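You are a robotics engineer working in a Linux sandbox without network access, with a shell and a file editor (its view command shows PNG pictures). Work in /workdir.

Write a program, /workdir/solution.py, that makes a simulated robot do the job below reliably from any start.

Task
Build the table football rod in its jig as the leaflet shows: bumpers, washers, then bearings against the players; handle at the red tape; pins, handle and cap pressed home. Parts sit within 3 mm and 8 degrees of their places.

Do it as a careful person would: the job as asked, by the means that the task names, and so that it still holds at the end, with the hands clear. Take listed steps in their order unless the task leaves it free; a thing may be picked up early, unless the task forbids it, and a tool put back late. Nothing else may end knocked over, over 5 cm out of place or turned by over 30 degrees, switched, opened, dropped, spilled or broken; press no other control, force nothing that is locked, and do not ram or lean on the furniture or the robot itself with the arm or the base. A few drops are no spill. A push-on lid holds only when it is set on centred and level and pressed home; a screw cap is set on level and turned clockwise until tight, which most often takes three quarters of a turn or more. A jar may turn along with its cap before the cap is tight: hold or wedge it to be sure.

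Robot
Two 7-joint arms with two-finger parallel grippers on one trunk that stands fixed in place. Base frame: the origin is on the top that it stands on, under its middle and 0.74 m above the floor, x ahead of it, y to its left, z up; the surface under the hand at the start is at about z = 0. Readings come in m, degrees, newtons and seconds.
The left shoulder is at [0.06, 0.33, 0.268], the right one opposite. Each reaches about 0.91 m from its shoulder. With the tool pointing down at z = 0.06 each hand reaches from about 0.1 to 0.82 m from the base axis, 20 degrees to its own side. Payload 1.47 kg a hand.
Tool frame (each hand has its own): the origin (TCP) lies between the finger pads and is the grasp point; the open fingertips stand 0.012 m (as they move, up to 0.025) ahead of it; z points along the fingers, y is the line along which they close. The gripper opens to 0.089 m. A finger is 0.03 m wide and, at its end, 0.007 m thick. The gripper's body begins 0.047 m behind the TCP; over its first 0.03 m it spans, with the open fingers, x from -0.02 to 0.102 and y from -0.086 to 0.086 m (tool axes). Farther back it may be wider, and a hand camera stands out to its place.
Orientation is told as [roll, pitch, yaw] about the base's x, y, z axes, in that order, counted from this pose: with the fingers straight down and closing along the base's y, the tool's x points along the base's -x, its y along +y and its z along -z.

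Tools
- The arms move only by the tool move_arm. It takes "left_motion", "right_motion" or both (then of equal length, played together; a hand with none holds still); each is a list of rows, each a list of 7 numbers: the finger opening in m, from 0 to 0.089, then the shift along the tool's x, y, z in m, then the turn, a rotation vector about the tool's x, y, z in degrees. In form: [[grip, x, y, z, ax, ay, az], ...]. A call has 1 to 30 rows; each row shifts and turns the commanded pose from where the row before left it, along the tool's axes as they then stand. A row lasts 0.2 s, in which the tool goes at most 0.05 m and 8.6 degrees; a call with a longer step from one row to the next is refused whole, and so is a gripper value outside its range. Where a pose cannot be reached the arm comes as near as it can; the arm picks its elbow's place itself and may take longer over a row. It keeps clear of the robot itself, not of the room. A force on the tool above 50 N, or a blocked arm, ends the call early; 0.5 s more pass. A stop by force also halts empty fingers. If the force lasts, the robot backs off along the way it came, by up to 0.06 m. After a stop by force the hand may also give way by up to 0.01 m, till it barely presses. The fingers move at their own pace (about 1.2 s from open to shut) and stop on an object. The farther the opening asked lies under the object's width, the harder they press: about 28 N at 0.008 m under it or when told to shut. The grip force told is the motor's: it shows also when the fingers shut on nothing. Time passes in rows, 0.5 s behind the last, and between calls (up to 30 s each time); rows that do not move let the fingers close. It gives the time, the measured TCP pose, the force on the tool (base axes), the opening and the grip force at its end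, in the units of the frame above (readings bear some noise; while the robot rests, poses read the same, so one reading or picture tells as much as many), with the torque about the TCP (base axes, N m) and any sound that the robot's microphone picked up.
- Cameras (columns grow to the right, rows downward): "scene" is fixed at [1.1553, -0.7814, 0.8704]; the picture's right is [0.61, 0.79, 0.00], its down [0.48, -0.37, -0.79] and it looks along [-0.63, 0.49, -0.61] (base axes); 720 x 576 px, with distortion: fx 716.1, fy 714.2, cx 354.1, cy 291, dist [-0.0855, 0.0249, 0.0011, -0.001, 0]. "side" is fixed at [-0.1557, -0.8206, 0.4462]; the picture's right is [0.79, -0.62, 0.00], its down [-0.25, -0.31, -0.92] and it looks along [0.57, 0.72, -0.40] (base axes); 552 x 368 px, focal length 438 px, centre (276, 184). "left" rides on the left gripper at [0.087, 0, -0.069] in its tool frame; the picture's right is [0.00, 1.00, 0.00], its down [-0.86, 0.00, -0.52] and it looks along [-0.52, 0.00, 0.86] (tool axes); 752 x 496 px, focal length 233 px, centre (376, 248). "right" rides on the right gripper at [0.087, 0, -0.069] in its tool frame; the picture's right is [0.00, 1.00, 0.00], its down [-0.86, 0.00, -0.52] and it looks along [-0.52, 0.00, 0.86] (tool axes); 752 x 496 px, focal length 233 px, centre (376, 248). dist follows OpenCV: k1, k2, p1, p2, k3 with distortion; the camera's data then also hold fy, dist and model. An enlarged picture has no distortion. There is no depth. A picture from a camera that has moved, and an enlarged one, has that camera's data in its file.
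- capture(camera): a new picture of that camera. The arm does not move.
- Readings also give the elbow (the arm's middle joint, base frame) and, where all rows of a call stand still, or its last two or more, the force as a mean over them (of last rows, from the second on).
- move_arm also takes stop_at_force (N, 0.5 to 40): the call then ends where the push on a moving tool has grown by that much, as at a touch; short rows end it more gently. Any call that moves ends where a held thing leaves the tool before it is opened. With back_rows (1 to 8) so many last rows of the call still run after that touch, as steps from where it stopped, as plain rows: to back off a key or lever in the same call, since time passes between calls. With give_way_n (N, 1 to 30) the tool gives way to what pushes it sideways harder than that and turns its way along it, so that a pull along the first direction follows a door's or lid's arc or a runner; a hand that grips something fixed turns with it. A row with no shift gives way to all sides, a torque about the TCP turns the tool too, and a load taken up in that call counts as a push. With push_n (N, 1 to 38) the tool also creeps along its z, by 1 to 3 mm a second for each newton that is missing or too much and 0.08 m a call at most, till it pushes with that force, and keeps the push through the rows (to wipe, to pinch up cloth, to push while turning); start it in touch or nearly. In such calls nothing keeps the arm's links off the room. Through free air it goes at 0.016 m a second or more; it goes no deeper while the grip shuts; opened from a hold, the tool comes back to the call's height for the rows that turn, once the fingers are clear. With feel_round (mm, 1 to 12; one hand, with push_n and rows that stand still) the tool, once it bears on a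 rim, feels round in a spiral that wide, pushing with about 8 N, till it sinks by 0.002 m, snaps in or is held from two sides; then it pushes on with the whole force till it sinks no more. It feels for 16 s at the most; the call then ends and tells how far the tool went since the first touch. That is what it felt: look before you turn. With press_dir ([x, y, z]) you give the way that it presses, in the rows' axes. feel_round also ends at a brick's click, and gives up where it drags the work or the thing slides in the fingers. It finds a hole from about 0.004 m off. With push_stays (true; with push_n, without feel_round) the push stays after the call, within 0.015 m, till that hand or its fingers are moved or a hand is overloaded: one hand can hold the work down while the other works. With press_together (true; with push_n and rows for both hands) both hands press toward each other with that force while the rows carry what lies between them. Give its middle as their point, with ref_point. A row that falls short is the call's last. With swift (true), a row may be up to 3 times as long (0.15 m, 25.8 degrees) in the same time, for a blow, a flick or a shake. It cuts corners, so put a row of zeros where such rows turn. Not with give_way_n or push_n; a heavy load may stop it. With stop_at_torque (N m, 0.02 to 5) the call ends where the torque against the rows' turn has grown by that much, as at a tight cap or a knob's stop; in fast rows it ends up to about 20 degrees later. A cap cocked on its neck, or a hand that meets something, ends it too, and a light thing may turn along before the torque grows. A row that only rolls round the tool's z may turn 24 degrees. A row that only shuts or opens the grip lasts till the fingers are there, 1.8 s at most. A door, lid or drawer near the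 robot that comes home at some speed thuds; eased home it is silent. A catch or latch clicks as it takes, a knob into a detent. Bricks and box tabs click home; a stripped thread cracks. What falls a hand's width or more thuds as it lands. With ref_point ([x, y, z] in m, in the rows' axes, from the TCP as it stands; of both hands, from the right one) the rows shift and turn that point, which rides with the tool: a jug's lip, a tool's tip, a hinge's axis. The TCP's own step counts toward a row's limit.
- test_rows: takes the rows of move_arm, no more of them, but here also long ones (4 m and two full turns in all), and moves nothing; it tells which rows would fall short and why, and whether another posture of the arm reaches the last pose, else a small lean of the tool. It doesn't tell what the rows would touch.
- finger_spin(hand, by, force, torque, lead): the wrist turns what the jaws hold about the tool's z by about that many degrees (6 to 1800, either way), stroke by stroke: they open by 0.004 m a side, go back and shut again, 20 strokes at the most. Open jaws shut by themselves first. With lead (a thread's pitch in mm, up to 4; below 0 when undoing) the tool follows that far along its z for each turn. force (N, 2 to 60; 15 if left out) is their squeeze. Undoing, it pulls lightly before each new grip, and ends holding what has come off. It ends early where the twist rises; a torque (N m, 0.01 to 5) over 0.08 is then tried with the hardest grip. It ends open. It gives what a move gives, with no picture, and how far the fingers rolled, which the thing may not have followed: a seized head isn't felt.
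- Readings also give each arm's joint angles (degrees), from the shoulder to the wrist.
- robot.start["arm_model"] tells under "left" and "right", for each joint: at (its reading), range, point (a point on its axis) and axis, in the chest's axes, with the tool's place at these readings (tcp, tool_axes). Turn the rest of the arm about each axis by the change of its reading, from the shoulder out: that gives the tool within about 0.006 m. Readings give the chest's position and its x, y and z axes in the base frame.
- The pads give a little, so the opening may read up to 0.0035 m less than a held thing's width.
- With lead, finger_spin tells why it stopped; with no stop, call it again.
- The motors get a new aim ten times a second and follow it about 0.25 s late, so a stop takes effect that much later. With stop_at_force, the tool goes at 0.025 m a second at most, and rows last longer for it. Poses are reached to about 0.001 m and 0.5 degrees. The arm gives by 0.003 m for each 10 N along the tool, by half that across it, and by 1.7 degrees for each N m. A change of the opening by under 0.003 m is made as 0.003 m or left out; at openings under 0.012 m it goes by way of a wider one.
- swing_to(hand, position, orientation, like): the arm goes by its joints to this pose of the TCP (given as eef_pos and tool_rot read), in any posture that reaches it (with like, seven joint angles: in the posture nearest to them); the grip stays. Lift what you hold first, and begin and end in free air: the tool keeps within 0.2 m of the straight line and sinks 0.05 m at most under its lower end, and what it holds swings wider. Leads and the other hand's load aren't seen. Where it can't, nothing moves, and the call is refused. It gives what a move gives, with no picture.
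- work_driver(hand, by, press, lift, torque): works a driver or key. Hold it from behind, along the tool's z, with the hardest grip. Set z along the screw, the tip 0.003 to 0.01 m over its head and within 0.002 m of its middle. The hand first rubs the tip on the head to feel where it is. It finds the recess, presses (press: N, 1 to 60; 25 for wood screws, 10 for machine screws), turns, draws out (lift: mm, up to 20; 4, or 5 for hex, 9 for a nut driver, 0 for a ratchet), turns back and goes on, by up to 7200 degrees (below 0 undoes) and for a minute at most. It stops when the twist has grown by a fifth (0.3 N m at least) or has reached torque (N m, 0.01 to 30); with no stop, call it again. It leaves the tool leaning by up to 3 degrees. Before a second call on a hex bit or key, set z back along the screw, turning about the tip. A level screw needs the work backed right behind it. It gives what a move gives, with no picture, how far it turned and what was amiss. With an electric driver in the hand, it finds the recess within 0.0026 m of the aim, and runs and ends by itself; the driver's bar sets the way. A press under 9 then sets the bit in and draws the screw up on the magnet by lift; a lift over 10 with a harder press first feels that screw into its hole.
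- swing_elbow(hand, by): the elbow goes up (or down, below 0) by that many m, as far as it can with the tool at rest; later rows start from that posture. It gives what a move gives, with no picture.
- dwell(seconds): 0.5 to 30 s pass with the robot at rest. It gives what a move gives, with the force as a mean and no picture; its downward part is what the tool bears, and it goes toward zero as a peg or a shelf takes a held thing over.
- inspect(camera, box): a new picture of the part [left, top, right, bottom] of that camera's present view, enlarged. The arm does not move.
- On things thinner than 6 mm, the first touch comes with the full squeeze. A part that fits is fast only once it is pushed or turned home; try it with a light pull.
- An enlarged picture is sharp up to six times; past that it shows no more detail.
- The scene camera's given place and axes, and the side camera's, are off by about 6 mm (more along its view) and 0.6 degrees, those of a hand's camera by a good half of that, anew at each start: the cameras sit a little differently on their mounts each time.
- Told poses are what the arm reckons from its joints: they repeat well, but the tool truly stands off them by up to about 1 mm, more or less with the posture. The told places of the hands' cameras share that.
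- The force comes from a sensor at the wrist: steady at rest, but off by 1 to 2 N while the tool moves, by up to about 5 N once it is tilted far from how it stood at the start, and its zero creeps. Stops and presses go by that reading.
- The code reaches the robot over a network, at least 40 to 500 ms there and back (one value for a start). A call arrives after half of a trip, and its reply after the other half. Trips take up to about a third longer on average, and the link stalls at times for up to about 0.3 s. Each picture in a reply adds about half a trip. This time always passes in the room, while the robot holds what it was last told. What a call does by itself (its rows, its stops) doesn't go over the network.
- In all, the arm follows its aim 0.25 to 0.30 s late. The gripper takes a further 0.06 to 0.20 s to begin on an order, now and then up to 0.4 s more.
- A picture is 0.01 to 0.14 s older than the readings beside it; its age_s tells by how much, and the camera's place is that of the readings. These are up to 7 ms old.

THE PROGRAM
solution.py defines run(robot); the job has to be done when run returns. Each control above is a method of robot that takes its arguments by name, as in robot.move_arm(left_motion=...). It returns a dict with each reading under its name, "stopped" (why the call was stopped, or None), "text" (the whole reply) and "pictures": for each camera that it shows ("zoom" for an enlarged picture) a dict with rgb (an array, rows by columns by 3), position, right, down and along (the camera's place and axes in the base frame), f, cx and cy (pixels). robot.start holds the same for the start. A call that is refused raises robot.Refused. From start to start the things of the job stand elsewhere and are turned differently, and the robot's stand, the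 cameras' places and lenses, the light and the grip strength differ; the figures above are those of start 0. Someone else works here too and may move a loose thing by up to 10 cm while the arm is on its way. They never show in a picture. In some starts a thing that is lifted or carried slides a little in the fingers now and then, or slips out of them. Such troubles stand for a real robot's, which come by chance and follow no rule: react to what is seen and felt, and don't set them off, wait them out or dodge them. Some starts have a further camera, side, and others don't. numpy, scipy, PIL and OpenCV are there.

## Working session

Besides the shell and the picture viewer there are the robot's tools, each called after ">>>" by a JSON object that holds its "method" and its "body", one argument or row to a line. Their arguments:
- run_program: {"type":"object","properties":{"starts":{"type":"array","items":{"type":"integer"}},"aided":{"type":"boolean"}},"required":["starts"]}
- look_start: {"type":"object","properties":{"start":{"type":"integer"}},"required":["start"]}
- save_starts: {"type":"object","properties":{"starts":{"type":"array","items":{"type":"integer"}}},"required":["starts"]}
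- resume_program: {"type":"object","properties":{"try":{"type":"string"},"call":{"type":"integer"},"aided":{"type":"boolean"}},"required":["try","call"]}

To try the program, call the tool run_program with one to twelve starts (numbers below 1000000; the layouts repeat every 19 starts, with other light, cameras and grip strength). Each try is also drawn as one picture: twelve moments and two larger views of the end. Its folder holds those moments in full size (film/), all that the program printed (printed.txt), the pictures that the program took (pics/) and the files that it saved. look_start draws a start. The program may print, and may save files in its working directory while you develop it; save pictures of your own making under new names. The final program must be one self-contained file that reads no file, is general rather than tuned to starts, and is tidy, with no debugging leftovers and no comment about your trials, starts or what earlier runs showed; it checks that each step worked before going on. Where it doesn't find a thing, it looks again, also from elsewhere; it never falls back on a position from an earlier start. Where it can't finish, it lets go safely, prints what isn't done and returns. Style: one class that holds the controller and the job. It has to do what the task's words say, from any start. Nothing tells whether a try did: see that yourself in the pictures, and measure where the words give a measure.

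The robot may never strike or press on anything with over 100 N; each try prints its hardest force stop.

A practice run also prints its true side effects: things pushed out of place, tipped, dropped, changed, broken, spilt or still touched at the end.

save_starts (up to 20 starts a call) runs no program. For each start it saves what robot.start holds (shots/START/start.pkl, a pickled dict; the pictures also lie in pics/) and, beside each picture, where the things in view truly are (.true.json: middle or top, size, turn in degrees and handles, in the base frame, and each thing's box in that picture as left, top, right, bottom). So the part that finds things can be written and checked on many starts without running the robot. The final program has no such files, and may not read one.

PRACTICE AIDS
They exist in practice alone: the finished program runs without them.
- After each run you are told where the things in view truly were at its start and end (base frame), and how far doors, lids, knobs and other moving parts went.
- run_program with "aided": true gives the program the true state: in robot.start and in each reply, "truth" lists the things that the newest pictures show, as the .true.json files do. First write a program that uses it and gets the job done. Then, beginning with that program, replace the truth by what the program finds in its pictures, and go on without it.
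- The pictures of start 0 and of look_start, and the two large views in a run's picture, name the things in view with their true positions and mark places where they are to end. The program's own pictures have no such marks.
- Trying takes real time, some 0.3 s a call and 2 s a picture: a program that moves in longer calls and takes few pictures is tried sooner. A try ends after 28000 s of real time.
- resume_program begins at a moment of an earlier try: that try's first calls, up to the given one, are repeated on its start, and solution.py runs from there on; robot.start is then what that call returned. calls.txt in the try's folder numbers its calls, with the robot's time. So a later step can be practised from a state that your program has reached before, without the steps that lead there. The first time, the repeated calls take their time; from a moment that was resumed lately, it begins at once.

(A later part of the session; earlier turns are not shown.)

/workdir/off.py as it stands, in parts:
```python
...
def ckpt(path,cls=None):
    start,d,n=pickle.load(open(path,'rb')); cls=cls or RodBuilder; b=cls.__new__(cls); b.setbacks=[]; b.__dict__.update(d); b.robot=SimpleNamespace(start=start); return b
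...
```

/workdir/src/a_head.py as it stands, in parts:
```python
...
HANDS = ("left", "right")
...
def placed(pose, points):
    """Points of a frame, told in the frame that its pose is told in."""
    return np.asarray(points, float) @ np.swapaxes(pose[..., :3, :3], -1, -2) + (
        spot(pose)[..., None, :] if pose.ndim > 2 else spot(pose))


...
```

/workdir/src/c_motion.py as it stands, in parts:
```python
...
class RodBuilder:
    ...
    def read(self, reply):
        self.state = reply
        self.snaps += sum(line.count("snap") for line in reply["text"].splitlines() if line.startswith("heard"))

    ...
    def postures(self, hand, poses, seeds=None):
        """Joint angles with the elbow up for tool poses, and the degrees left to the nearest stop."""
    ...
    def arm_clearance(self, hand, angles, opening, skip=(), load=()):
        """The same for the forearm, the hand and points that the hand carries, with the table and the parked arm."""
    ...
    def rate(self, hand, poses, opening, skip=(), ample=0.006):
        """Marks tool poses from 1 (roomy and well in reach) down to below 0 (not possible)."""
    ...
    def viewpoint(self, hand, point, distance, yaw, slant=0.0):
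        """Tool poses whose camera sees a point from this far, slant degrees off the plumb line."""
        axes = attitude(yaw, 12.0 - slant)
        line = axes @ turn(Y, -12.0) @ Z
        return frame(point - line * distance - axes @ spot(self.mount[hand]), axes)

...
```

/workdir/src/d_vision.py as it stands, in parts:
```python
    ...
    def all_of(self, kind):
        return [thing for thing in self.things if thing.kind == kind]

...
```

```bash
cd /workdir && cat src/b_sight.py; cat dev.py dev_a.py dev_r.py
```

```text
def tone(rgb):
    """Brightness and two hues on a log scale, on which light and colour cast only add a constant."""
    mix = np.array([[0.2, 1.0, 0.0], [0.2, -1.0, 1.0], [0.2, 0.0, -1.0]], np.float32)
    return np.log(np.asarray(rgb, np.float32) + 10.0) @ mix


TONES = {name: tone(rgb) for name, rgb in COLOURS.items()}
MAIN_COLOURS = ["table", "wood", "yellow", "white", "black", "blue", "grey", "red"]
CELL = 0.002


def likeness(seen, expected):
    """1 where a contrast is the expected one, 0 where there is none, below 0 where it is opposite."""
    return 2.0 * (seen * expected).sum(-1) / ((seen ** 2).sum(-1) + (expected ** 2).sum(-1) + 1e-6)


def sample(image, pixels):
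    flat = pixels.reshape(pixels.shape[0], -1, 2).astype(np.float32)
    values = cv2.remap(image, flat[..., 0], flat[..., 1], cv2.INTER_LINEAR, borderMode=cv2.BORDER_REPLICATE)
    return values.reshape(*pixels.shape[:-1], -1)


def depth_of(view, points):
    return (points - spot(view.pose)) @ axis(view.pose, 2)


def in_view(view, points, margin=2.0):
    pixels = project(view, points)
    return ((pixels > margin) & (pixels < view.size - margin)).all(-1) & (depth_of(view, points) > 0.02)


def first_hits(view, pixels, solids):
    """Which of the solids, pairs of a pose and a piece, each line of sight meets first; -1 for none."""
    rays, eye = sight(view, pixels), spot(view.pose)
    rays /= np.linalg.norm(rays, axis=1, keepdims=True)
    nearest, owner = np.full(len(rays), np.inf), np.full(len(rays), -1)
    for index, (pose, part) in enumerate(solids):
        middle = placed(pose, (part.low + part.high) / 2) - eye
        close = np.flatnonzero(middle @ middle - (rays @ middle) ** 2 < ((part.high - part.low) ** 2).sum() / 4)
        if len(close):
            normals = part.planes[:, :3] @ pose[:3, :3].T
            slopes = rays[close] @ normals.T + 1e-12
            ways = (normals @ (spot(pose) - eye) - part.planes[:, 3]) / slopes
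            enter = np.where(slopes < 0, ways, 0.0).max(1)
            hit = (enter < np.where(slopes > 0, ways, np.inf).min(1)) & (enter < nearest[close])
            nearest[close[hit]], owner[close[hit]] = enter[hit], index
    return owner


def outline(view, kind, pose, scenery=()):
    """The edges that a thing shows in a view: points in its frame, outward normals in the picture,
    pixels to the metre, and the contrasts across them for each ground that may lie behind."""
    pieces = DRAWINGS[kind]
    spacing = np.clip(np.linalg.norm(pieces[0].high - pieces[0].low) / 40, 0.0008, 0.005)
    points, normals, owners = [np.zeros((0, 3))], [np.zeros((0, 2))], [np.zeros(0, int)]
    for index, part in enumerate(pieces):
        corners = placed(pose, part.corners)
        if depth_of(view, corners).min() < 0.02:
            continue
        pixels = project(view, corners)
        ring = cv2.convexHull(pixels.astype(np.float32), returnPoints=False)[:, 0]
        after = np.roll(ring, -1)
        sides = pixels[after] - pixels[ring]
        lengths = np.linalg.norm(sides, axis=1) + 1e-9
        ends = np.cumsum(lengths)
        count = max(12, int(ends[-1] * depth_of(view, corners).mean() / view.f / spacing))
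        along = (np.arange(count) + 0.5) * ends[-1] / count
        side = np.searchsorted(ends, along)
        share = ((ends[side] - along) / lengths[side])[:, None]
        points.append(part.corners[ring[side]] * share + part.corners[after[side]] * (1 - share))
        normals.append(sides[side][:, ::-1] * [1, -1] / lengths[side, None])
        owners.append(np.full(count, index))
    points, normals, owners = map(np.concatenate, (points, normals, owners))
    shown = in_view(view, placed(pose, points))
    points, normals, owners = points[shown], normals[shown], owners[shown]
    pixels = project(view, placed(pose, points))
    scale = view.f / depth_of(view, placed(pose, points))
    solids = [(pose, part) for part in pieces] + list(scenery) + view.hidden
    step = normals * scale[:, None] * 0.0004
    inner, outer = first_hits(view, np.concatenate([pixels - step, pixels + step]), solids).reshape(2, -1)
    tones = np.array([TONES[part.colour] for _, part in solids] + [TONES["table"]])
    ground = np.where((outer < 0)[:, None], TONES["wood"], tones[outer])
    contrasts = tones[owners][:, None] - np.stack([tones[outer], ground], 1)
    kept = (inner == owners) & (outer < len(solids) - len(view.hidden)) & (np.linalg.norm(contrasts[:, 0], axis=1) > 0.2)
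    return SimpleNamespace(points=points[kept], normals=normals[kept], scale=scale[kept], contrasts=contrasts[kept],
                           share=kept.sum() / max(1, kept.sum() + (~shown).sum()))


def agreement(image, edges, pixels, across):
    """How well the picture shows the edges' contrasts at pixels, given as edges by trials by 2."""
    step = (edges.normals * np.maximum(1.2, across * edges.scale)[:, None])[:, None]
    seen = sample(image, pixels - step) - sample(image, pixels + step)
    return likeness(seen[:, :, None], edges.contrasts[:, None]).max(2)


def search(view, kind, poses, reach, scenery=(), plane=(X, Y)):
    """The best match among poses that are each shifted within a plane by up to a reach, and its score."""
    step = max(0.0015, reach / 8)
    line = np.arange(-reach, reach + 1e-6, step)
    shifts = np.stack(np.meshgrid(line, line), -1).reshape(-1, 2)
    best = poses[0], -1.0
    for pose in poses:
        edges = outline(view, kind, pose, scenery)
        if len(edges.points) >= 10:
            points = placed(pose, edges.points)
            pixels = project(view, points)
            slopes = np.stack([project(view, points + way * 0.001) - pixels for way in plane], 1) / 0.001
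            scores = agreement(view.tones, edges, pixels[:, None] + shifts @ slopes, step).mean(0)
            scores *= min(1.0, edges.share + 0.3)
            if scores.max() > best[1]:
                best = shifted(pose, shifts[scores.argmax()] @ np.array(plane)), float(scores.max())
    return best


def trace(view, edges, pose, reach):
    """Where the picture shows each edge, within a reach of its place, and how surely."""
    offsets = np.linspace(-reach, reach, 25)
    pixels = project(view, placed(pose, edges.points))[:, None] + (
        edges.normals * edges.scale[:, None])[:, None] * offsets[:, None]
    step = (edges.normals * np.maximum(0.8, 0.00025 * edges.scale)[:, None])[:, None]
    slope = np.linalg.norm(sample(view.smooth, pixels - step) - sample(view.smooth, pixels + step), axis=2)
    sure = np.maximum(agreement(view.tones, edges, pixels, 0.0008), 0.0)
    merit = np.sqrt(slope) * sure ** 2 * np.exp(-0.3 * (offsets / reach) ** 2)
    near = np.abs(offsets - offsets[merit.argmax(1)][:, None]) <= np.maximum(0.0005, 1.5 / edges.scale)[:, None]
    weights = near * slope ** 4 + 1e-9
    weights /= weights.sum(1, keepdims=True)
    return (pixels * weights[..., None]).sum(1), (sure * weights).sum(1)


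def fit(views, kind, pose, spread, scenery=(), axes=np.eye(3), reach=0.003):
    """Fits a thing's pose to its edges in some views; returns the pose and a mark from 0 to 1.

    The spread tells how far it may be off along and about the axes, in mm and degrees."""
    sigma = np.array(spread, float) * ([MM] * 3 + [np.pi / 180] * 3)
    pivot = frame(spot(pose), axes)
    values = np.zeros(6)

    def moved(values):
        return pivot @ twist(values * sigma) @ inverse(pivot) @ pose

    def misses(trial, found):
        return np.concatenate([((project(view, placed(trial, edges.points)) - pixels) * edges.normals).sum(1)
                               / edges.scale for view, edges, pixels, _ in found])

    for width in np.geomspace(reach, 0.0012, 3 if reach < 0.005 else 5):
        found = [(view, outline(view, kind, moved(values), scenery)) for view in views]
        found = [(view, edges, *trace(view, edges, moved(values), width)) for view, edges in found if len(edges.points)]
        if sum(len(edges.points) for _, edges, _, _ in found) < 10:
            return pose, 0.0
        sure = np.concatenate([row[3] for row in found])
        for _ in range(4):
            miss = misses(moved(values), found)
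            slopes = np.column_stack([(misses(moved(values + 0.01 * step), found) - miss) / 0.01 if free else 0 * miss
                                      for step, free in zip(np.eye(6), sigma)])
            weights = sure ** 2 / (1.0 + (miss / (width / 3)) ** 2) * 12.0 / len(miss) / 0.0003 ** 2
            values -= np.linalg.solve(slopes.T * weights @ slopes + np.eye(6), slopes.T @ (weights * miss) + values)
    loose = 0.0005 + 0.5 / np.concatenate([edges.scale for _, edges, _, _ in found])
    return moved(values), float(np.mean(sure / (1.0 + (misses(moved(values), found) / loose) ** 4)))


def level_grid(height):
    """Points of a level plane over all that the arms reach."""
    grid = np.stack(np.meshgrid(np.arange(0.0, 0.72, CELL), np.arange(-0.72, 0.72, CELL), indexing="ij"), -1)
    return np.dstack([grid, np.full(grid.shape[:2], height)])


def colour_names(view):
    """Which of the main colours each pixel of a wide view has, judged beside the table's."""
    points = level_grid(0.0)[30:250:3, 90:-90:3].reshape(-1, 3)
    shown = np.append(project(view, points[in_view(view, points)]), [view.centre], 0)
    seen = sample(view.smooth, shown[None])[0]
    darker = seen[np.argsort(seen.sum(1))[len(seen) // 10:len(seen) * 6 // 10 + 1]]
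    gain = np.median(darker, 0) * 1.06 / COLOURS["table"]
    palette = tone(np.minimum(gain * [COLOURS[name] for name in MAIN_COLOURS], 255.0))
    return np.argmin([((view.tones - entry) ** 2).sum(2) for entry in palette], 0)


def mosaic(views, colours, height):
    """How surely each point of a level plane shows one of some colours."""
    grid = level_grid(height)
    total, weights = np.zeros(grid.shape[:2]), np.full(grid.shape[:2], 0.002)
    for view in views:
        if view.names is None:
            view.names = colour_names(view)
        rays = grid - spot(view.pose)
        weight = in_view(view, grid) * (rays[..., 2] ** 2 / (rays ** 2).sum(-1)) ** 2
        total += weight * sample(np.float32(np.isin(MAIN_COLOURS, colours))[view.names], project(view, grid))[..., 0]
        weights += weight
    return total / weights


def table_top(views):
    """Which points of the level grid lie over the table."""
    shown = cv2.morphologyEx(np.uint8(mosaic(views, ["table"], 0.0) > 0.5), cv2.MORPH_OPEN, np.ones((9, 9)))
    _, labels, stats, _ = cv2.connectedComponentsWithStats(shown)
    large = np.flatnonzero(stats[:, cv2.CC_STAT_AREA] * CELL ** 2 > 0.02)[1:]
    return cv2.fillConvexPoly(np.zeros_like(shown), cv2.convexHull(cv2.findNonZero(np.uint8(np.isin(labels, large)))), 1) > 0


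def patches(views, colours, size, height, area):
    """Places on a level plane that show a patch of these colours and this size, the clearest first."""
    inner = np.round(np.array(size[::-1]) / CELL / 2).astype(int) * 2 + 1
    outer = inner + 2 * max(3, inner.min() // 4)
    shown = mosaic(views, colours, height) * area
    middle = cv2.blur(shown, inner.tolist())
    border = (cv2.blur(shown, outer.tolist()) * outer.prod() - middle * inner.prod()) / (outer.prod() - inner.prod())
    score = cv2.GaussianBlur(middle - border * (1.0 if min(size) < 0.04 else 0.5), (0, 0), 0.7)
    peaks = (score >= cv2.dilate(score, np.ones(np.maximum(inner[::-1], 7)))) & (score > 0.05)
    return level_grid(height)[peaks][np.argsort(-score[peaks])]


def finger_pieces(opening):
    """The fingers as they hide things from the hand's own camera."""
    half, tip = opening / 2 / MM, tip_reach(opening) / MM
    return [block("black", x, (sign * near, sign * far), z) for sign in (-1, 1) for x, near, far, z in (
        (15.5, half - 0.3, half + 7.5, (tip - 40, tip + 0.5)), (10, half, half + 14.5, (tip - 44, tip - 7)),
        (17, half + 1, half + 30, (tip - 70, tip - 34)))]


def make_view(picture, pose, hidden, hand=None):
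    smooth = cv2.GaussianBlur(picture["rgb"], (0, 0), 0.9).astype(np.float32)
    return SimpleNamespace(smooth=smooth, tones=tone(smooth), f=picture["f"], pose=pose, hidden=hidden,
                           hand=hand, names=None,
                           centre=np.array([picture["cx"], picture["cy"]]) - 0.5,
                           size=np.array(smooth.shape[1::-1], float))


import pickle, os, sys, time, traceback
np.set_printoptions(precision=4,suppress=True,linewidth=160)
class Proxy:
    def __init__(s,robot,start):
        s.r=robot; s.start=start; s.f=open('log.txt','a'); s.n=0; s.Refused=robot.Refused; s.truth={}; s.pics=[]
    def log(s,*a): print(*a,file=s.f,flush=True)
    def __getattr__(s,name):
        fn=getattr(s.r,name)
        def call(**k):
            s.n+=1
            try: r=fn(**k)
            except s.r.Refused as e:
                s.log(s.n,name,'REFUSED',e); raise
            if 'truth' in r: s.truth=r['truth']
            who='<'.join(f.name for f in traceback.extract_stack()[-2:-7:-1] if f.name not in('run','<module>'))
            if name=='inspect': s.log(s.n,'inspect',k['camera'],who); return r
            if 'time' not in r: return r
            hs=[h for h in HANDS if k.get('hand')==h or h+'_motion' in k] or HANDS
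            opt={a:b for a,b in k.items() if a not in('left_motion','right_motion','hand','position','orientation','like')}
            s.log(s.n,'%.0fs'%r['time'],who,opt or '',*['%s p%s r%s F%s w%.1f/%.0f'%(h[0].upper(),np.round(np.array(r[h+'_eef_pos'])*1e3,1).tolist(),r[h+'_tool_rot'],r[h+'_contact_force'],r[h+'_grip_width']*1e3,r[h+'_grasp_force']) for h in hs],
                  ('q%s'%np.round(r[hs[0]+'_joint angles']).astype(int).tolist() if name=='swing_to' else ''), 'STOP '+str(r['stopped'])[:150] if r['stopped'] else '',
                  ' | '.join(l[:260] for l in r['text'].split('\n') if not l.startswith(('left_','right_','chest','time')) and l.strip() and 'joints allow' not in l and 'stops so far' not in l and (not r['stopped'] or 'heard' in l)))
            return r
        return call
def dump(b,name):
    d={k:v for k,v in b.__dict__.items() if k!='robot' and not callable(v)}
    pickle.dump((b.robot.start,d,b.robot.n),open(name+'.pkl','wb')); b.robot.log('CHECKPOINT',name,b.robot.n)
def restore(cls,robot,path):
    start,d,n=pickle.load(open(path,'rb')); b=cls.__new__(cls); b.snaps=0; b.setbacks=[]; b.__dict__.update(d); b.robot=Proxy(robot,start); b.robot.n=n; return b
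# dev: records pictures, fits and steps
_mv,_fit=make_view,fit
PEEK=();TRU=()
REC=SimpleNamespace(n=0,b=None,quiet=0)
def make_view(picture,pose,hidden,hand=None):
    v=_mv(picture,pose,hidden,hand); v.rgb=picture['rgb']; return v
def fit(views,kind,pose,spread,scenery=(),axes=np.eye(3),reach=0.003):
    p,m=_fit(views,kind,pose,spread,scenery,axes,reach)
    if not REC.quiet and kind!='screw':
        d=inverse(frame(spot(pose),axes))@p@inverse(pose)@frame(spot(pose),axes)
        REC.b.robot.log('   fit',kind,'v%s'%[v.n for v in views],'m%.2f'%m,(spot(p)*1e3).round(1).tolist(),'h%.1f'%heading(axis(p,0)),'d',(spot(d)*1e3).round(1).tolist(),Rotation.from_matrix(d[:3,:3]).as_rotvec(degrees=True).round(1).tolist())
        for v in views: pickle.dump((v.n,kind,pose,p,m,spread,[(a,b.colour,b.corners,b.solid) for a,b in scenery] if 0 else None),open('fits.pkl','ab'))
    return p,m
class Dev(RodBuilder):
    def enlarge(s,hand,box):
        REC.b=s; v=RodBuilder.enlarge(s,hand,box); s.count=v.n=getattr(s,'count',0)+1
        pickle.dump(dict(rgb=cv2.imencode('.png',v.rgb)[1],f=v.f,centre=v.centre,pose=v.pose,hand=hand,tool=s.pose(hand),width=s.width(hand),things=[(t.name,t.kind,t.pose) for t in s.things],held={h:x and (x[0].name,x[1]) for h,x in s.held.items()}),open('v%03d.pkl'%v.n,'wb'))
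        s.robot.log('   pic',v.n); return v
    def detect(s,views,kind,*a):
        REC.quiet=1; r=RodBuilder.detect(s,views,kind,*a); REC.quiet=0
        s.robot.log('  DETECT',kind,[((spot(p)*1e3).round().astype(int).tolist(),round(heading(axis(p,0))),round(m,2)) for m,p in r]); return r
    def look_in_hand(s,hand,toward=None):
        g=s.held[hand][1]; k=s.held[hand][0].kind; v=RodBuilder.look_in_hand(s,hand,toward); d=inverse(s.held[hand][1])@g
        s.robot.log('  INHAND',k,'ok' if v else 'SLID',(spot(inverse(s.held[hand][1]))-spot(inverse(g))).round(4)*1e3,round(angle_between(d,np.eye(4)),1)); return v
    def find_again(s,thing):
        was=spot(thing.pose); RodBuilder.find_again(s,thing); s.robot.log('  FOUND',thing.name,(was*1e3).round(),'->',(spot(thing.pose)*1e3).round(),'upright'*int(upright(thing.pose)))
    def plan(s,thing,*a,**k):
        p=RodBuilder.plan(s,thing,*a,**k)
        if not hasattr(p,'way'): return p
        s.robot.log('  PLAN',thing.name,p.hand,'direct' if p.direct else 'via %s'%(spot(p.goal)*1e3).round(),'%.2f'%p.mark,'w%.0f dem%.2f'%(p.way.width*1e3,p.way.demerit)); return p
    def shove(s,thing,plan):
        s.robot.log('  SHOVE',thing.name,plan.hand,plan.opening,(plan.push*1e3).round(),'%.2f'%plan.mark); RodBuilder.shove(s,thing,plan)
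    def peek(s,point,span=0.09,hand=None,cams=('scene','side')):
        for c in cams:
            P=s.robot.start['pictures'].get(c)
            if P is None: continue
            v=SimpleNamespace(f=P['f'],centre=np.array([P['cx'],P['cy']]),pose=told_pose(P)); m=project(v,point); h=max(P['rgb'].shape[1]/12,v.f*span/2/depth_of(v,point)); hh=np.array([h,h*.8])
            m=np.clip(m,hh,np.array(P['rgb'].shape[1::-1])-hh)
            im=s.robot.inspect(camera=c,box=[int(x) for x in (*(m-hh),*(m+hh))])['pictures']['zoom']['rgb']; cv2.imwrite('k%04d_%s.png'%(s.robot.n,c),im[...,::-1])
        if hand: im=s.snap(hand,point,0.06).rgb; cv2.imwrite('k%04d_%s.png'%(s.robot.n,hand),im[...,::-1])
    def feel_down(s,hand,goal,force=3.0):
        kind=s.held[hand][0].kind; r=RodBuilder.feel_down(s,hand,goal,force); s.robot.log('   above %.1f'%(r*1e3))
        if kind in PEEK and spot(goal)[2]>0.04: s.peek(spot(goal)-Z*.018,hand=hand)
        return r
    def insist(s,name,step,*a):
        REC.b=s; dump(s,'ck_'+name.replace(' ','_'))
        if name==getattr(s,'until',None): raise SystemExit
        def logged(*a):
            try: r=step(*a)
            except (Lost,Blocked) as e: s.robot.log('STEP',name,type(e).__name__); print(name,type(e).__name__); raise
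            s.robot.log('STEP',name,r,'snaps',s.snaps)
            if TRU: tru(s,*TRU)
            if not r: print(name,'again')
            return r
        RodBuilder.insist(s,name,logged,*a)
def fresh(robot,until=None):
    b=Dev(Proxy(robot,robot.start)); REC.b=b; b.until=until
    try: b.build()
    except SystemExit: pass
    dump(b,'end')
def again(robot,run,name,until=None,ck=None):
    b=restore(Dev,robot,glob.glob(f'/workdir/runs/{run}*/ck_{ck or name}.pkl')[0]); REC.b=b; b.until=until; b.take_stock=lambda:None
    if run=='020':
        for k in ('cap','handle'):
            t=b.all_of(k)[0]; p=t.pose; t.pose=LIES[k]; b.update(t,p)
    steps=b.steps(); names=[s[0].replace(' ','_') for s in steps]; b.steps=lambda: steps[names.index(name):]
    try: b.build()
    except SystemExit: pass
    dump(b,'end')
import glob
def raw(robot,run,name,n=0):
    b=restore(Dev,robot,glob.glob(f'/workdir/runs/{run}*/ck_{name}.pkl')[0]); REC.b=b; b.state=robot.start; b.robot.n=n
    for h in HANDS: b.aim[h]=b.pose(h); b.held[h]=None; b.opening[h]=max(0.0,b.width(h))
    return b
def tru(b,*names):
    r=b.robot.r.capture(camera='scene'); t=r.get('truth'); t=t if isinstance(t,list) else [x for v in t.values() for x in (v if isinstance(v,list) else [v])]
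    b.robot.log('TRUTH',*[(x['name'],x['centre'],x.get('yaw'),x.get('tilt')) for x in t if isinstance(x,dict) and any(n in x.get('name','') for n in names)])
def run(robot): fresh(robot)
```

```bash
cd /workdir && cat off.py ed.py c.sh lg.sh vw.py; cat t10.py; cat t12.py; ls runs | tail -20
```

```text
# offline: a builder on a saved start
import glob,pickle,time,sys
for _f in sorted(glob.glob('/workdir/src/[a-y]_*.py')): _src=globals().get('_src','')+open(_f).read()
exec(compile(_src,'/workdir/solution.py','exec'))
np.set_printoptions(precision=4,suppress=True,linewidth=160)
def builder(s=0): return RodBuilder(SimpleNamespace(start=pickle.load(open(f'/workdir/shots/{s}/start.pkl','rb'))))
def ckpt(path,cls=None):
    start,d,n=pickle.load(open(path,'rb')); cls=cls or RodBuilder; b=cls.__new__(cls); b.setbacks=[]; b.__dict__.update(d); b.robot=SimpleNamespace(start=start); return b
from PIL import Image
def overlay(view,items,size=None,crop=None):
    im=np.clip(view.smooth,0,255).astype(np.uint8).copy(); k=2; im=cv2.resize(im,None,fx=k,fy=k,interpolation=cv2.INTER_CUBIC); allp=[]
    for it in items:
        kind,pose=it[:2]; e=outline(view,kind,pose,it[2] if len(it)>2 else ())
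        if not len(e.points): continue
        p=(project(view,placed(pose,e.points))+.5)*k-.5; allp.append(p)
        for q in p: cv2.circle(im,tuple(np.round(q*8).astype(int)),12,(0,255,0),-1,cv2.LINE_AA,3)
    if crop and allp:
        p=np.concatenate(allp); c=(p.min(0)+p.max(0))/2; r=(p.max(0)-p.min(0)).max()*crop/2+10
        im=cv2.warpAffine(im,np.array([[200/r,0,200-c[0]*200/r],[0,200/r,200-c[1]*200/r]]),(400,400),flags=cv2.INTER_AREA)
    return im
def sheet(ims,cols,w,name='m0',labels=None):
    h=int(max(i.shape[0]*w/i.shape[1] for i in ims)); M=np.zeros((h*((len(ims)+cols-1)//cols),w*cols,3),np.uint8)
    for j,i in enumerate(ims):
        i=cv2.resize(i,(w,int(i.shape[0]*w/i.shape[1])),interpolation=cv2.INTER_AREA)
        if labels: cv2.putText(i,str(labels[j]),(3,14),0,.45,(0,255,255),1,cv2.LINE_AA)
        M[h*(j//cols):h*(j//cols)+i.shape[0],w*(j%cols):w*(j%cols+1)]=i
    Image.fromarray(M).save(f'/workdir/pics/{name}.png')
def unslim(d):
    v=make_view(dict(rgb=d['rgb'],f=d['f'],cx=d['centre'][0]+.5,cy=d['centre'][1]+.5),d['pose'],[(d['tool'],p) for p in finger_pieces(d['width'])],d['hand']); return v
def data(s):
    D=pickle.load(open(glob.glob(f'/workdir/runs/01[09]_start{s}/data.pkl')[0],'rb'))
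    if 'tiles' in D:
        c=[t for t in D['truth'] if t['name']=='player rod'][0]['centre'][1]
        return [make_view(p,told_pose(p),[],h) for i,(h,p) in enumerate(D['tiles']) if i%3!=1],[make_view(p,told_pose(p),[],h) for h,p in D['cal']],c
    return [unslim(d) for d in D['survey']],[unslim(d) for d in D['cal']],D['c']
SETS=(1,6,16,105,106,111,20,14,4,37)
def vload(run,n):
    d=pickle.load(open(glob.glob(f'/workdir/runs/{run}*/v{n:03d}.pkl')[0],'rb')); d['rgb']=cv2.imdecode(d['rgb'],1); v=unslim(d); v.d=d; v.n=n; return v
def fits_of(run):
    out=[]; f=open(glob.glob(f'/workdir/runs/{run}*/fits.pkl')[0],'rb')
    while True:
        try: out.append(pickle.load(f))
        except EOFError: return out
def big(v,kind,pose,r=0.022,at=None,gamma=.6,cut=0,draw=True):
    c=placed(pose,extent(kind)[0] if at is None else at); m=project(v,c); R=v.f*r/depth_of(v,c); k=300/R
    A=np.array([[k,0,300-m[0]*k],[0,k,300-m[1]*k]]); im=cv2.warpAffine(v.d['rgb'],A,(600,600),flags=cv2.INTER_CUBIC); im=(255*(im/255.)**gamma).astype(np.uint8)
    for part in DRAWINGS[kind]*draw:
        if depth_of(v,placed(pose,part.corners)).min()<.02: continue
        p=project(v,placed(pose,part.corners))@A[:,:2].T+A[:,2]; h=cv2.convexHull((p*16).astype(np.int32)); cv2.polylines(im,[h],True,(0,255,0),1,cv2.LINE_AA,4)
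    return im[:,cut:600-cut]
def sub(path,a,b,n=1):
    path='/workdir/'+path; s=open(path).read(); assert a in s,(path,a); open(path,'w').write(s.replace(a,b,n))
def between(path,a,b,new):
    path='/workdir/'+path; s=open(path).read(); i=s.index(a); j=s.index(b,i+1) if b else len(s); open(path,'w').write(s[:i]+new+s[j:])
#!/bin/bash
# c.sh RUN FROM TO : compact log between two patterns
sed -n "/$2/,/$3/p" /workdir/runs/$1*/log.txt | grep -v 'inspect\|pic [0-9]' | sed -e 's/play<//; s/move_all<//; s/move<//; s/shift<//; s/stops so far.*//; s/stopped in row \([0-9]*\) ([a-z]* hand): the force on the tool changed.*/r\1/; s/{.stop_at_force.: \([0-9.]*\)}/<\1N>/; s/<logged//; s/<insist//g; s/, /,/g; s/-0\.0\([],]\)/0\1/g; s/\([[,]\)0\.0\([],]\)/\10\2/g; s/^\([0-9]*\) [0-9]*s /\1 /' | cut -c1-${W:-150}
#!/bin/bash
# lg.sh PATTERN [n] [run prefix]: grep a run's log (newest by default); FROM=pattern starts there
d=$(ls -d /workdir/runs/${3}* | tail -1); awk -v p="${FROM:-.}" '$0~p{f=1} f' $d/log.txt | grep -v '<settle' | grep -E "$1" | sed -e 's/play<//; s/move<//; s/shift<//; s/stops so far.*//; s/stopped in row \([0-9]*\) ([a-z]* hand): the force on the tool changed.*/r\1/; s/{.stop_at_force.: \([0-9.]*\)}/<\1N>/; s/<logged//; s/<insist//g; s/, /,/g; s/-0\.0\([],]\)/0\1/g; s/\([[,]\)0\.0\([],]\)/\10\2/g' | cut -c1-${W:-170} | ${CUT:-tail} -${2:-30}
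# vw.py RUN n n n [-c cols] : views with the fitted outlines (each fit its own tile), 'r' suffix = raw
from off import *
run=sys.argv[1]; F=fits_of(run) if glob.glob(f'/workdir/runs/{run}*/fits.pkl') else []; ims=[];L=[]; cols=4; w=320
for a in sys.argv[2:]:
    if a[0]=='c': cols=int(a[1:]); continue
    if a[0]=='w': w=int(a[1:]); continue
    n=int(a.rstrip('rl')); v=vload(run,n); fs=[f for f in F if f[0]==n]
    if a.endswith('l'): fs=fs[-1:]
    if a.endswith('r') or not fs: ims.append(v.d['rgb']); L.append(n); continue
    for f in fs: ims.append(overlay(v,[(f[1],f[3])])); L.append('%d %s %.2f'%(n,f[1],f[4]))
sheet(ims,cols,w,labels=L)
exec(open('/workdir/off.py').read())
import json
def layout(s):
    b=ckpt('runs/052_start213/ck_player_1.pkl'); off={4:.1,6:.05,2:-.05,5:-.05,10:-.05,18:-.05,14:-.1}.get(s,0)
    T=json.load(open(f'shots/{s}/pics/000_scene.true.json')); T=T if isinstance(T,list) else T['things']
    b.things=[t for t in b.things if t.kind not in('player','chest','pin','dish')]
    for t in b.things: t.pose=shifted(t.pose,Y*(off-.1))
    for x in T:
        k={'football player':'player','player chest':'chest','push pin':'pin'}.get(x['name'])
        if k:
            yaw=x['yaw']+(90 if k!='pin' else 0); p=frame([*x['centre'][:2],0],turn(Z,yaw))@frame(X*{'player':.0135,'chest':0,'pin':-.0145}[k])@LIES[k]
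            p=shifted(p,Z*b.ground(spot(p)))
            b.things.append(SimpleNamespace(name=k+str(len(b.all_of(k))+1),kind=k,pose=p,fitted=False))
    return b
def sim(s):
    b=layout(s); out=[]
    def fetch(kind,goals,skip=()):
        plans=[b.plan(t,goals,skip) for t in b.all_of(kind) if not t.fitted]
        if not plans: return
        p=max(plans,key=lambda p:p.mark+.5*p.direct*(p.mark>.2)); out.append('%s%s%s%.2f%s'%(kind[:2],p.hand[0].upper(),'' if p.direct else 'v',p.mark,'!!%s'%(spot(p.thing.pose)[:2]*1e3).round() if p.mark<.3 else '')); p.thing.pose=goals[0]; p.thing.fitted=True
    def pick(hand,thing,way): out.append('mv'+thing.kind[:2]+'%.2f'%b.last.mark); return True
    def put(hand,pose): b.last.thing.pose=pose
    pl=b.plan
    def plan(*a,**k): b.last=pl(*a,**k); return b.last
    b.pick,b.put_down,b.plan=pick,put,plan
    for _ in range(6):
        if b.make_room(): break
    for i in range(3): fetch('player',b.station(i,PLAYER_FLOOR)[None])
    for _ in range(6):
        if b.make_room(): break
    rod=b.all_of('rod')[0]; g=b.groove_line(rod)
    try: b.rod_grasps(rod,g)
    except Trouble: out.append('ROD!!')
    rod.pose=g; rod.fitted=True
    for i in range(3): fetch('chest',*b.goals('chest',i))
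    for i in range(3): fetch('pin',*b.goals('pin',i))
    print(s,' '.join(out),flush=True)
if __name__=='__main__':
    for s in map(int,sys.argv[1].split(',')): sim(s)
exec(open('/workdir/t10.py').read().split("if __name__")[0])
def late(s):
    b=layout(s)
    for k,h in(('player',PLAYER_FLOOR),('chest',ROD_HEIGHT)):
        for i,t in enumerate(b.all_of(k)): t.pose=b.station(i,h); t.fitted=True
    r=b.all_of('rod')[0]; r.pose=b.groove_line(r); return b
CASES=((1,219,-235),(2,240,-345),(5,222,-285),(6,382,-115),(8,98,-223),(10,245,-344),(15,229,37),(15,227,-238),(16,382,-123),(4,68,-65))
if __name__=='__main__':
  for s,x,y in CASES:
    b=late(s); t=min(b.all_of('pin'),key=lambda t:np.linalg.norm(spot(t.pose)[:2]*1e3-[x,y])); W=b.grasps(t); T=np.array([t.pose@w.pose for w in W]); out=[]
    for h in HANDS:
        q,sp=b.postures(h,T); hi=b.postures(h,shifted(T,Z*HOVER))[1]; cl=np.array([b.arm_clearance(h,q[i:i+1],w.width+.005,(t,))[0] for i,w in enumerate(W)])
        ok=(sp>4)&(hi>3); 
        if ok.any():
            i=np.argmax(np.where(ok,np.minimum(cl,.006)-np.array([w.demerit for w in W])*.001,-1)); out.append('%s n%d cl%.1f sp%.0f w%.0f dem%.2f'%(h[0],ok.sum(),cl[i]*1e3,sp[i],W[i].width*1e3,W[i].demerit))
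        else: out.append(h[0]+' -')
    print(s,x,y,len(W),out)
043_start0
044_start0
045_start0
046_start0
047_start0
048_start0
049_start0
050_start201
050_start202
050_start204
050_start213
051_start204
052_start204
052_start211
052_start213
052_start215
053_start218
053_start219
053_start230
053_start234
```

```bash
cd /workdir && cat > t13.py <<'E'
exec(open('/workdir/off.py').read())
for r in ('053_start230','053_start234','053_start219'):
    b=ckpt(f'runs/{r}/ck_rod.pkl'); rod=b.all_of('rod')[0]
    for pt in placed(rod.pose,[X*-.355,X*-.17,X*.17]):
        print(r,(pt*1e3).round())
        for hand in HANDS:
            for d in (.17,):
              for sl in (15,0,30):
                poses=np.array([b.viewpoint(hand,pt,d,y,sl) for y in range(0,360,45)])
                q,sp=b.postures(hand,poses)
                print(' ',hand[0],d,sl,sp.round().astype(int),(b.arm_clearance(hand,q,.05)*1e3).round().astype(int), b.rate(hand,poses,.05,ample=.02).round(1)) if (sp>0).any() and pt[1]<-.3 else 0
E
python3 t13.py; tail -5 runs/053_start230/log.txt | cut -c1-250; tail -5 runs/053_start230/printed.txt
```

```text
053_start230 [ 186. -473.   22.]
  l 0.17 0 [-90 -90  32   9 -90 -90 -90 -90] [ -40  -15  -59 -114 -146 -126 -100  -74] [-6.7 -6.7 -2.4 -4.6 -6.7 -6.7 -6.7 -6.7]
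  r 0.17 15 [  7   4   1 -90   1   4   7  -2] [  5  -7 -12 -11 -12  -3   8  11] [ 0.2 -0.  -0.2 -6.7 -0.2 -0.1  0.2 -0.4]
  r 0.17 0 [ 19   7 -90 -90 -90   9  17  -3] [ 30   5 -24 -44 -15  12  30  30] [ 1.   0.2 -6.7 -6.7 -6.7  0.4  0.9 -0.5]
  r 0.17 30 [-90   6  13  15  12   5 -90 -90] [-12   7  30  30  29   0 -10 -21] [-6.7  0.2  0.7  0.8  0.6  0.  -6.7 -6.7]
053_start230 [ 187. -288.   22.]
053_start230 [188.  52.  22.]
053_start234 [ 188. -374.   22.]
  l 0.17 15 [-90  26  35  32  14 -90 -90 -90] [-53 -43 -68 -80 -76 -89 -67 -72] [-6.7 -1.7 -2.7 -3.2 -3.1 -6.7 -6.7 -6.7]
  l 0.17 0 [-90  50  70  63  23 -90 -90 -90] [ -18  -33  -68 -113 -134 -119  -85  -53] [-6.7 -1.3 -2.7 -4.5 -5.4 -6.7 -6.7 -6.7]
  l 0.17 30 [ 18 -90 -90 -90 -90  35   9  39] [-100  -77  -79  -60  -34  -63  -67 -101] [-4.  -6.7 -6.7 -6.7 -6.7 -2.5 -2.7 -4. ]
  r 0.17 0 [  4   7 -90 -90 -90 -90   6   7] [ 28   7  -9 -59 -63 -19  -1  28] [-0.   0.2 -6.7 -6.7 -6.7 -6.7 -0.   0.3]
  r 0.17 30 [-90 -90   2   6   7   3 -90 -90] [-42 -25  -7  10  10  -4 -21 -46] [-6.7 -6.7 -0.2  0.2  0.2 -0.1 -6.7 -6.7]
053_start234 [ 189. -189.   22.]
053_start234 [189. 151.  22.]
053_start219 [ 188. -475.   22.]
  l 0.17 0 [-90 -90  30   3 -90 -90 -90 -90] [ -38  -14  -57 -114 -144 -124  -97  -72] [-6.7 -6.7 -2.3 -0.1 -6.7 -6.7 -6.7 -6.7]
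  r 0.17 15 [ 7  4  1  0  1  5  8 -2] [  7  -5 -11 -12 -10  -1  10  12] [ 0.2 -0.  -0.2 -0.3 -0.2 -0.   0.3 -0.4]
  r 0.17 0 [ 19   7 -90 -90 -90  10  17  -3] [ 30   6 -24 -42 -13  13  30  30] [ 1.   0.2 -6.7 -6.7 -6.7  0.4  1.  -0.5]
  r 0.17 30 [-90   7  13  16  13   6 -90 -90] [-14   8  30  30  30   2 -12 -19] [-6.7  0.2  0.7  0.9  0.7  0.1 -6.7 -6.7]
053_start219 [ 189. -290.   22.]
053_start219 [190.  50.  22.]
198 272s play<travel<park<visit<measure_rod  L p[179.6, 599.5, 270.7] r[-0.1, -0.2, -120.0] F[0.1, 0.1, -0.3] w51.9/0   
199 276s swing<travel<visit<measure_rod<lay_rod  R p[185.5, -543.2, 106.9] r[0.0, 12.1, -89.9] F[0.0, 0.1, -0.2] w88.9/0 q[-60, -25, -4, 161, 5, 55, -156]  
200 277s play<travel<visit<measure_rod<lay_rod  R p[185.5, -543.4, 107.0] r[0.0, 12.1, -90.0] F[-0.1, 0.2, -0.5] w88.9/0   
201 inspect right enlarge<enlarge<snap<measure_rod<lay_rod
   pic 32
    camera = self.camera(hand)
  File "solution.py", line 873, in camera
    f, centre, size = self.lens[hand]
                      ~~~~~~~~~^^^^^^
KeyError: None
```

```bash
cd /workdir && cat > t13.py <<'E'
exec(open('/workdir/off.py').read())
b=ckpt(f'runs/053_start230/ck_rod.pkl'); rod=b.all_of('rod')[0]
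for y in np.arange(-.5,.2,.04):
    pt=np.array([.187,y,.022]); out=[]
    for d in (.17,.24):
      for sl in (15,0,30,45):
        m=np.max([b.rate(hand,np.array([b.viewpoint(hand,pt,d,yaw,sl) for yaw in range(0,360,30)]),.05,ample=.02) for hand in HANDS],0)
        out.append('%.1f/%.1f'%(max(m[3],m[9],0),max(m.max(),0)))
    print(round(y,2),*out)
E
python3 t13.py; grep -n "visit(" src/*.py
```

```text
-0.5 0.5/0.6 0.8/1.0 0.9/1.0 1.0/1.0 0.9/0.9 0.9/1.0 1.0/1.0 1.0/1.0
-0.46 0.0/0.2 1.0/1.0 0.6/0.7 1.0/1.0 0.7/0.7 1.0/1.0 1.0/1.0 1.0/1.0
-0.42 0.0/0.0 0.6/0.7 0.2/0.5 1.0/1.0 0.5/0.5 1.0/1.0 1.0/1.0 1.0/1.0
-0.38 0.0/0.0 0.2/0.6 0.0/0.3 0.6/1.0 0.1/0.1 0.8/1.0 0.6/1.0 1.0/1.0
-0.34 0.0/0.0 0.0/0.5 0.0/0.2 0.0/1.0 0.0/0.0 0.6/0.8 0.0/1.0 1.0/1.0
-0.3 0.0/0.0 0.0/0.5 0.0/0.2 0.1/1.0 0.0/0.0 0.7/1.0 0.1/1.0 1.0/1.0
-0.26 0.0/0.0 0.4/0.5 0.0/0.4 0.8/1.0 0.4/0.4 1.0/1.0 0.9/1.0 1.0/1.0
-0.22 0.0/0.0 0.8/1.0 0.4/0.6 1.0/1.0 0.6/0.6 1.0/1.0 1.0/1.0 1.0/1.0
-0.18 0.3/0.7 1.0/1.0 0.8/1.0 1.0/1.0 0.8/0.8 1.0/1.0 1.0/1.0 1.0/1.0
-0.14 1.0/1.0 1.0/1.0 1.0/1.0 1.0/1.0 1.0/1.0 1.0/1.0 1.0/1.0 1.0/1.0
-0.1 1.0/1.0 1.0/1.0 1.0/1.0 1.0/1.0 1.0/1.0 1.0/1.0 1.0/1.0 1.0/1.0
-0.06 1.0/1.0 1.0/1.0 1.0/1.0 1.0/1.0 1.0/1.0 1.0/1.0 1.0/1.0 1.0/1.0
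-0.02 1.0/1.0 0.6/1.0 1.0/1.0 1.0/1.0 1.0/1.0 1.0/1.0 1.0/1.0 0.5/1.0
0.02 1.0/1.0 0.6/1.0 1.0/1.0 1.0/1.0 1.0/1.0 1.0/1.0 1.0/1.0 0.5/1.0
0.06 1.0/1.0 1.0/1.0 1.0/1.0 1.0/1.0 1.0/1.0 1.0/1.0 1.0/1.0 1.0/1.0
0.1 1.0/1.0 1.0/1.0 1.0/1.0 1.0/1.0 1.0/1.0 1.0/1.0 1.0/1.0 1.0/1.0
0.14 1.0/1.0 1.0/1.0 1.0/1.0 1.0/1.0 1.0/1.0 1.0/1.0 1.0/1.0 1.0/1.0
0.18 0.3/0.7 1.0/1.0 0.8/1.0 1.0/1.0 0.8/0.8 1.0/1.0 1.0/1.0 1.0/1.0
src/c_motion.py:354:    def visit(self, point, distance, yaws=range(0, 360, 30), slants=(0.0, 15.0, 30.0)):
src/c_motion.py:370:            return self.visit(point, distance, yaws, slants)
src/d_vision.py:144:        hand = self.visit(point, distance)
src/d_vision.py:233:            hand = self.visit(spot(thing.pose), 0.19, slants=(slant,))
src/f_job.py:110:            hand = self.visit(point, 0.17, (90.0, 270.0), (15.0, 0.0, 30.0))
src/f_job.py:364:            if bearing is None or not self.confirm(self.visit(spot(bearing.pose), 0.17), bearing, ON_ROD):
```

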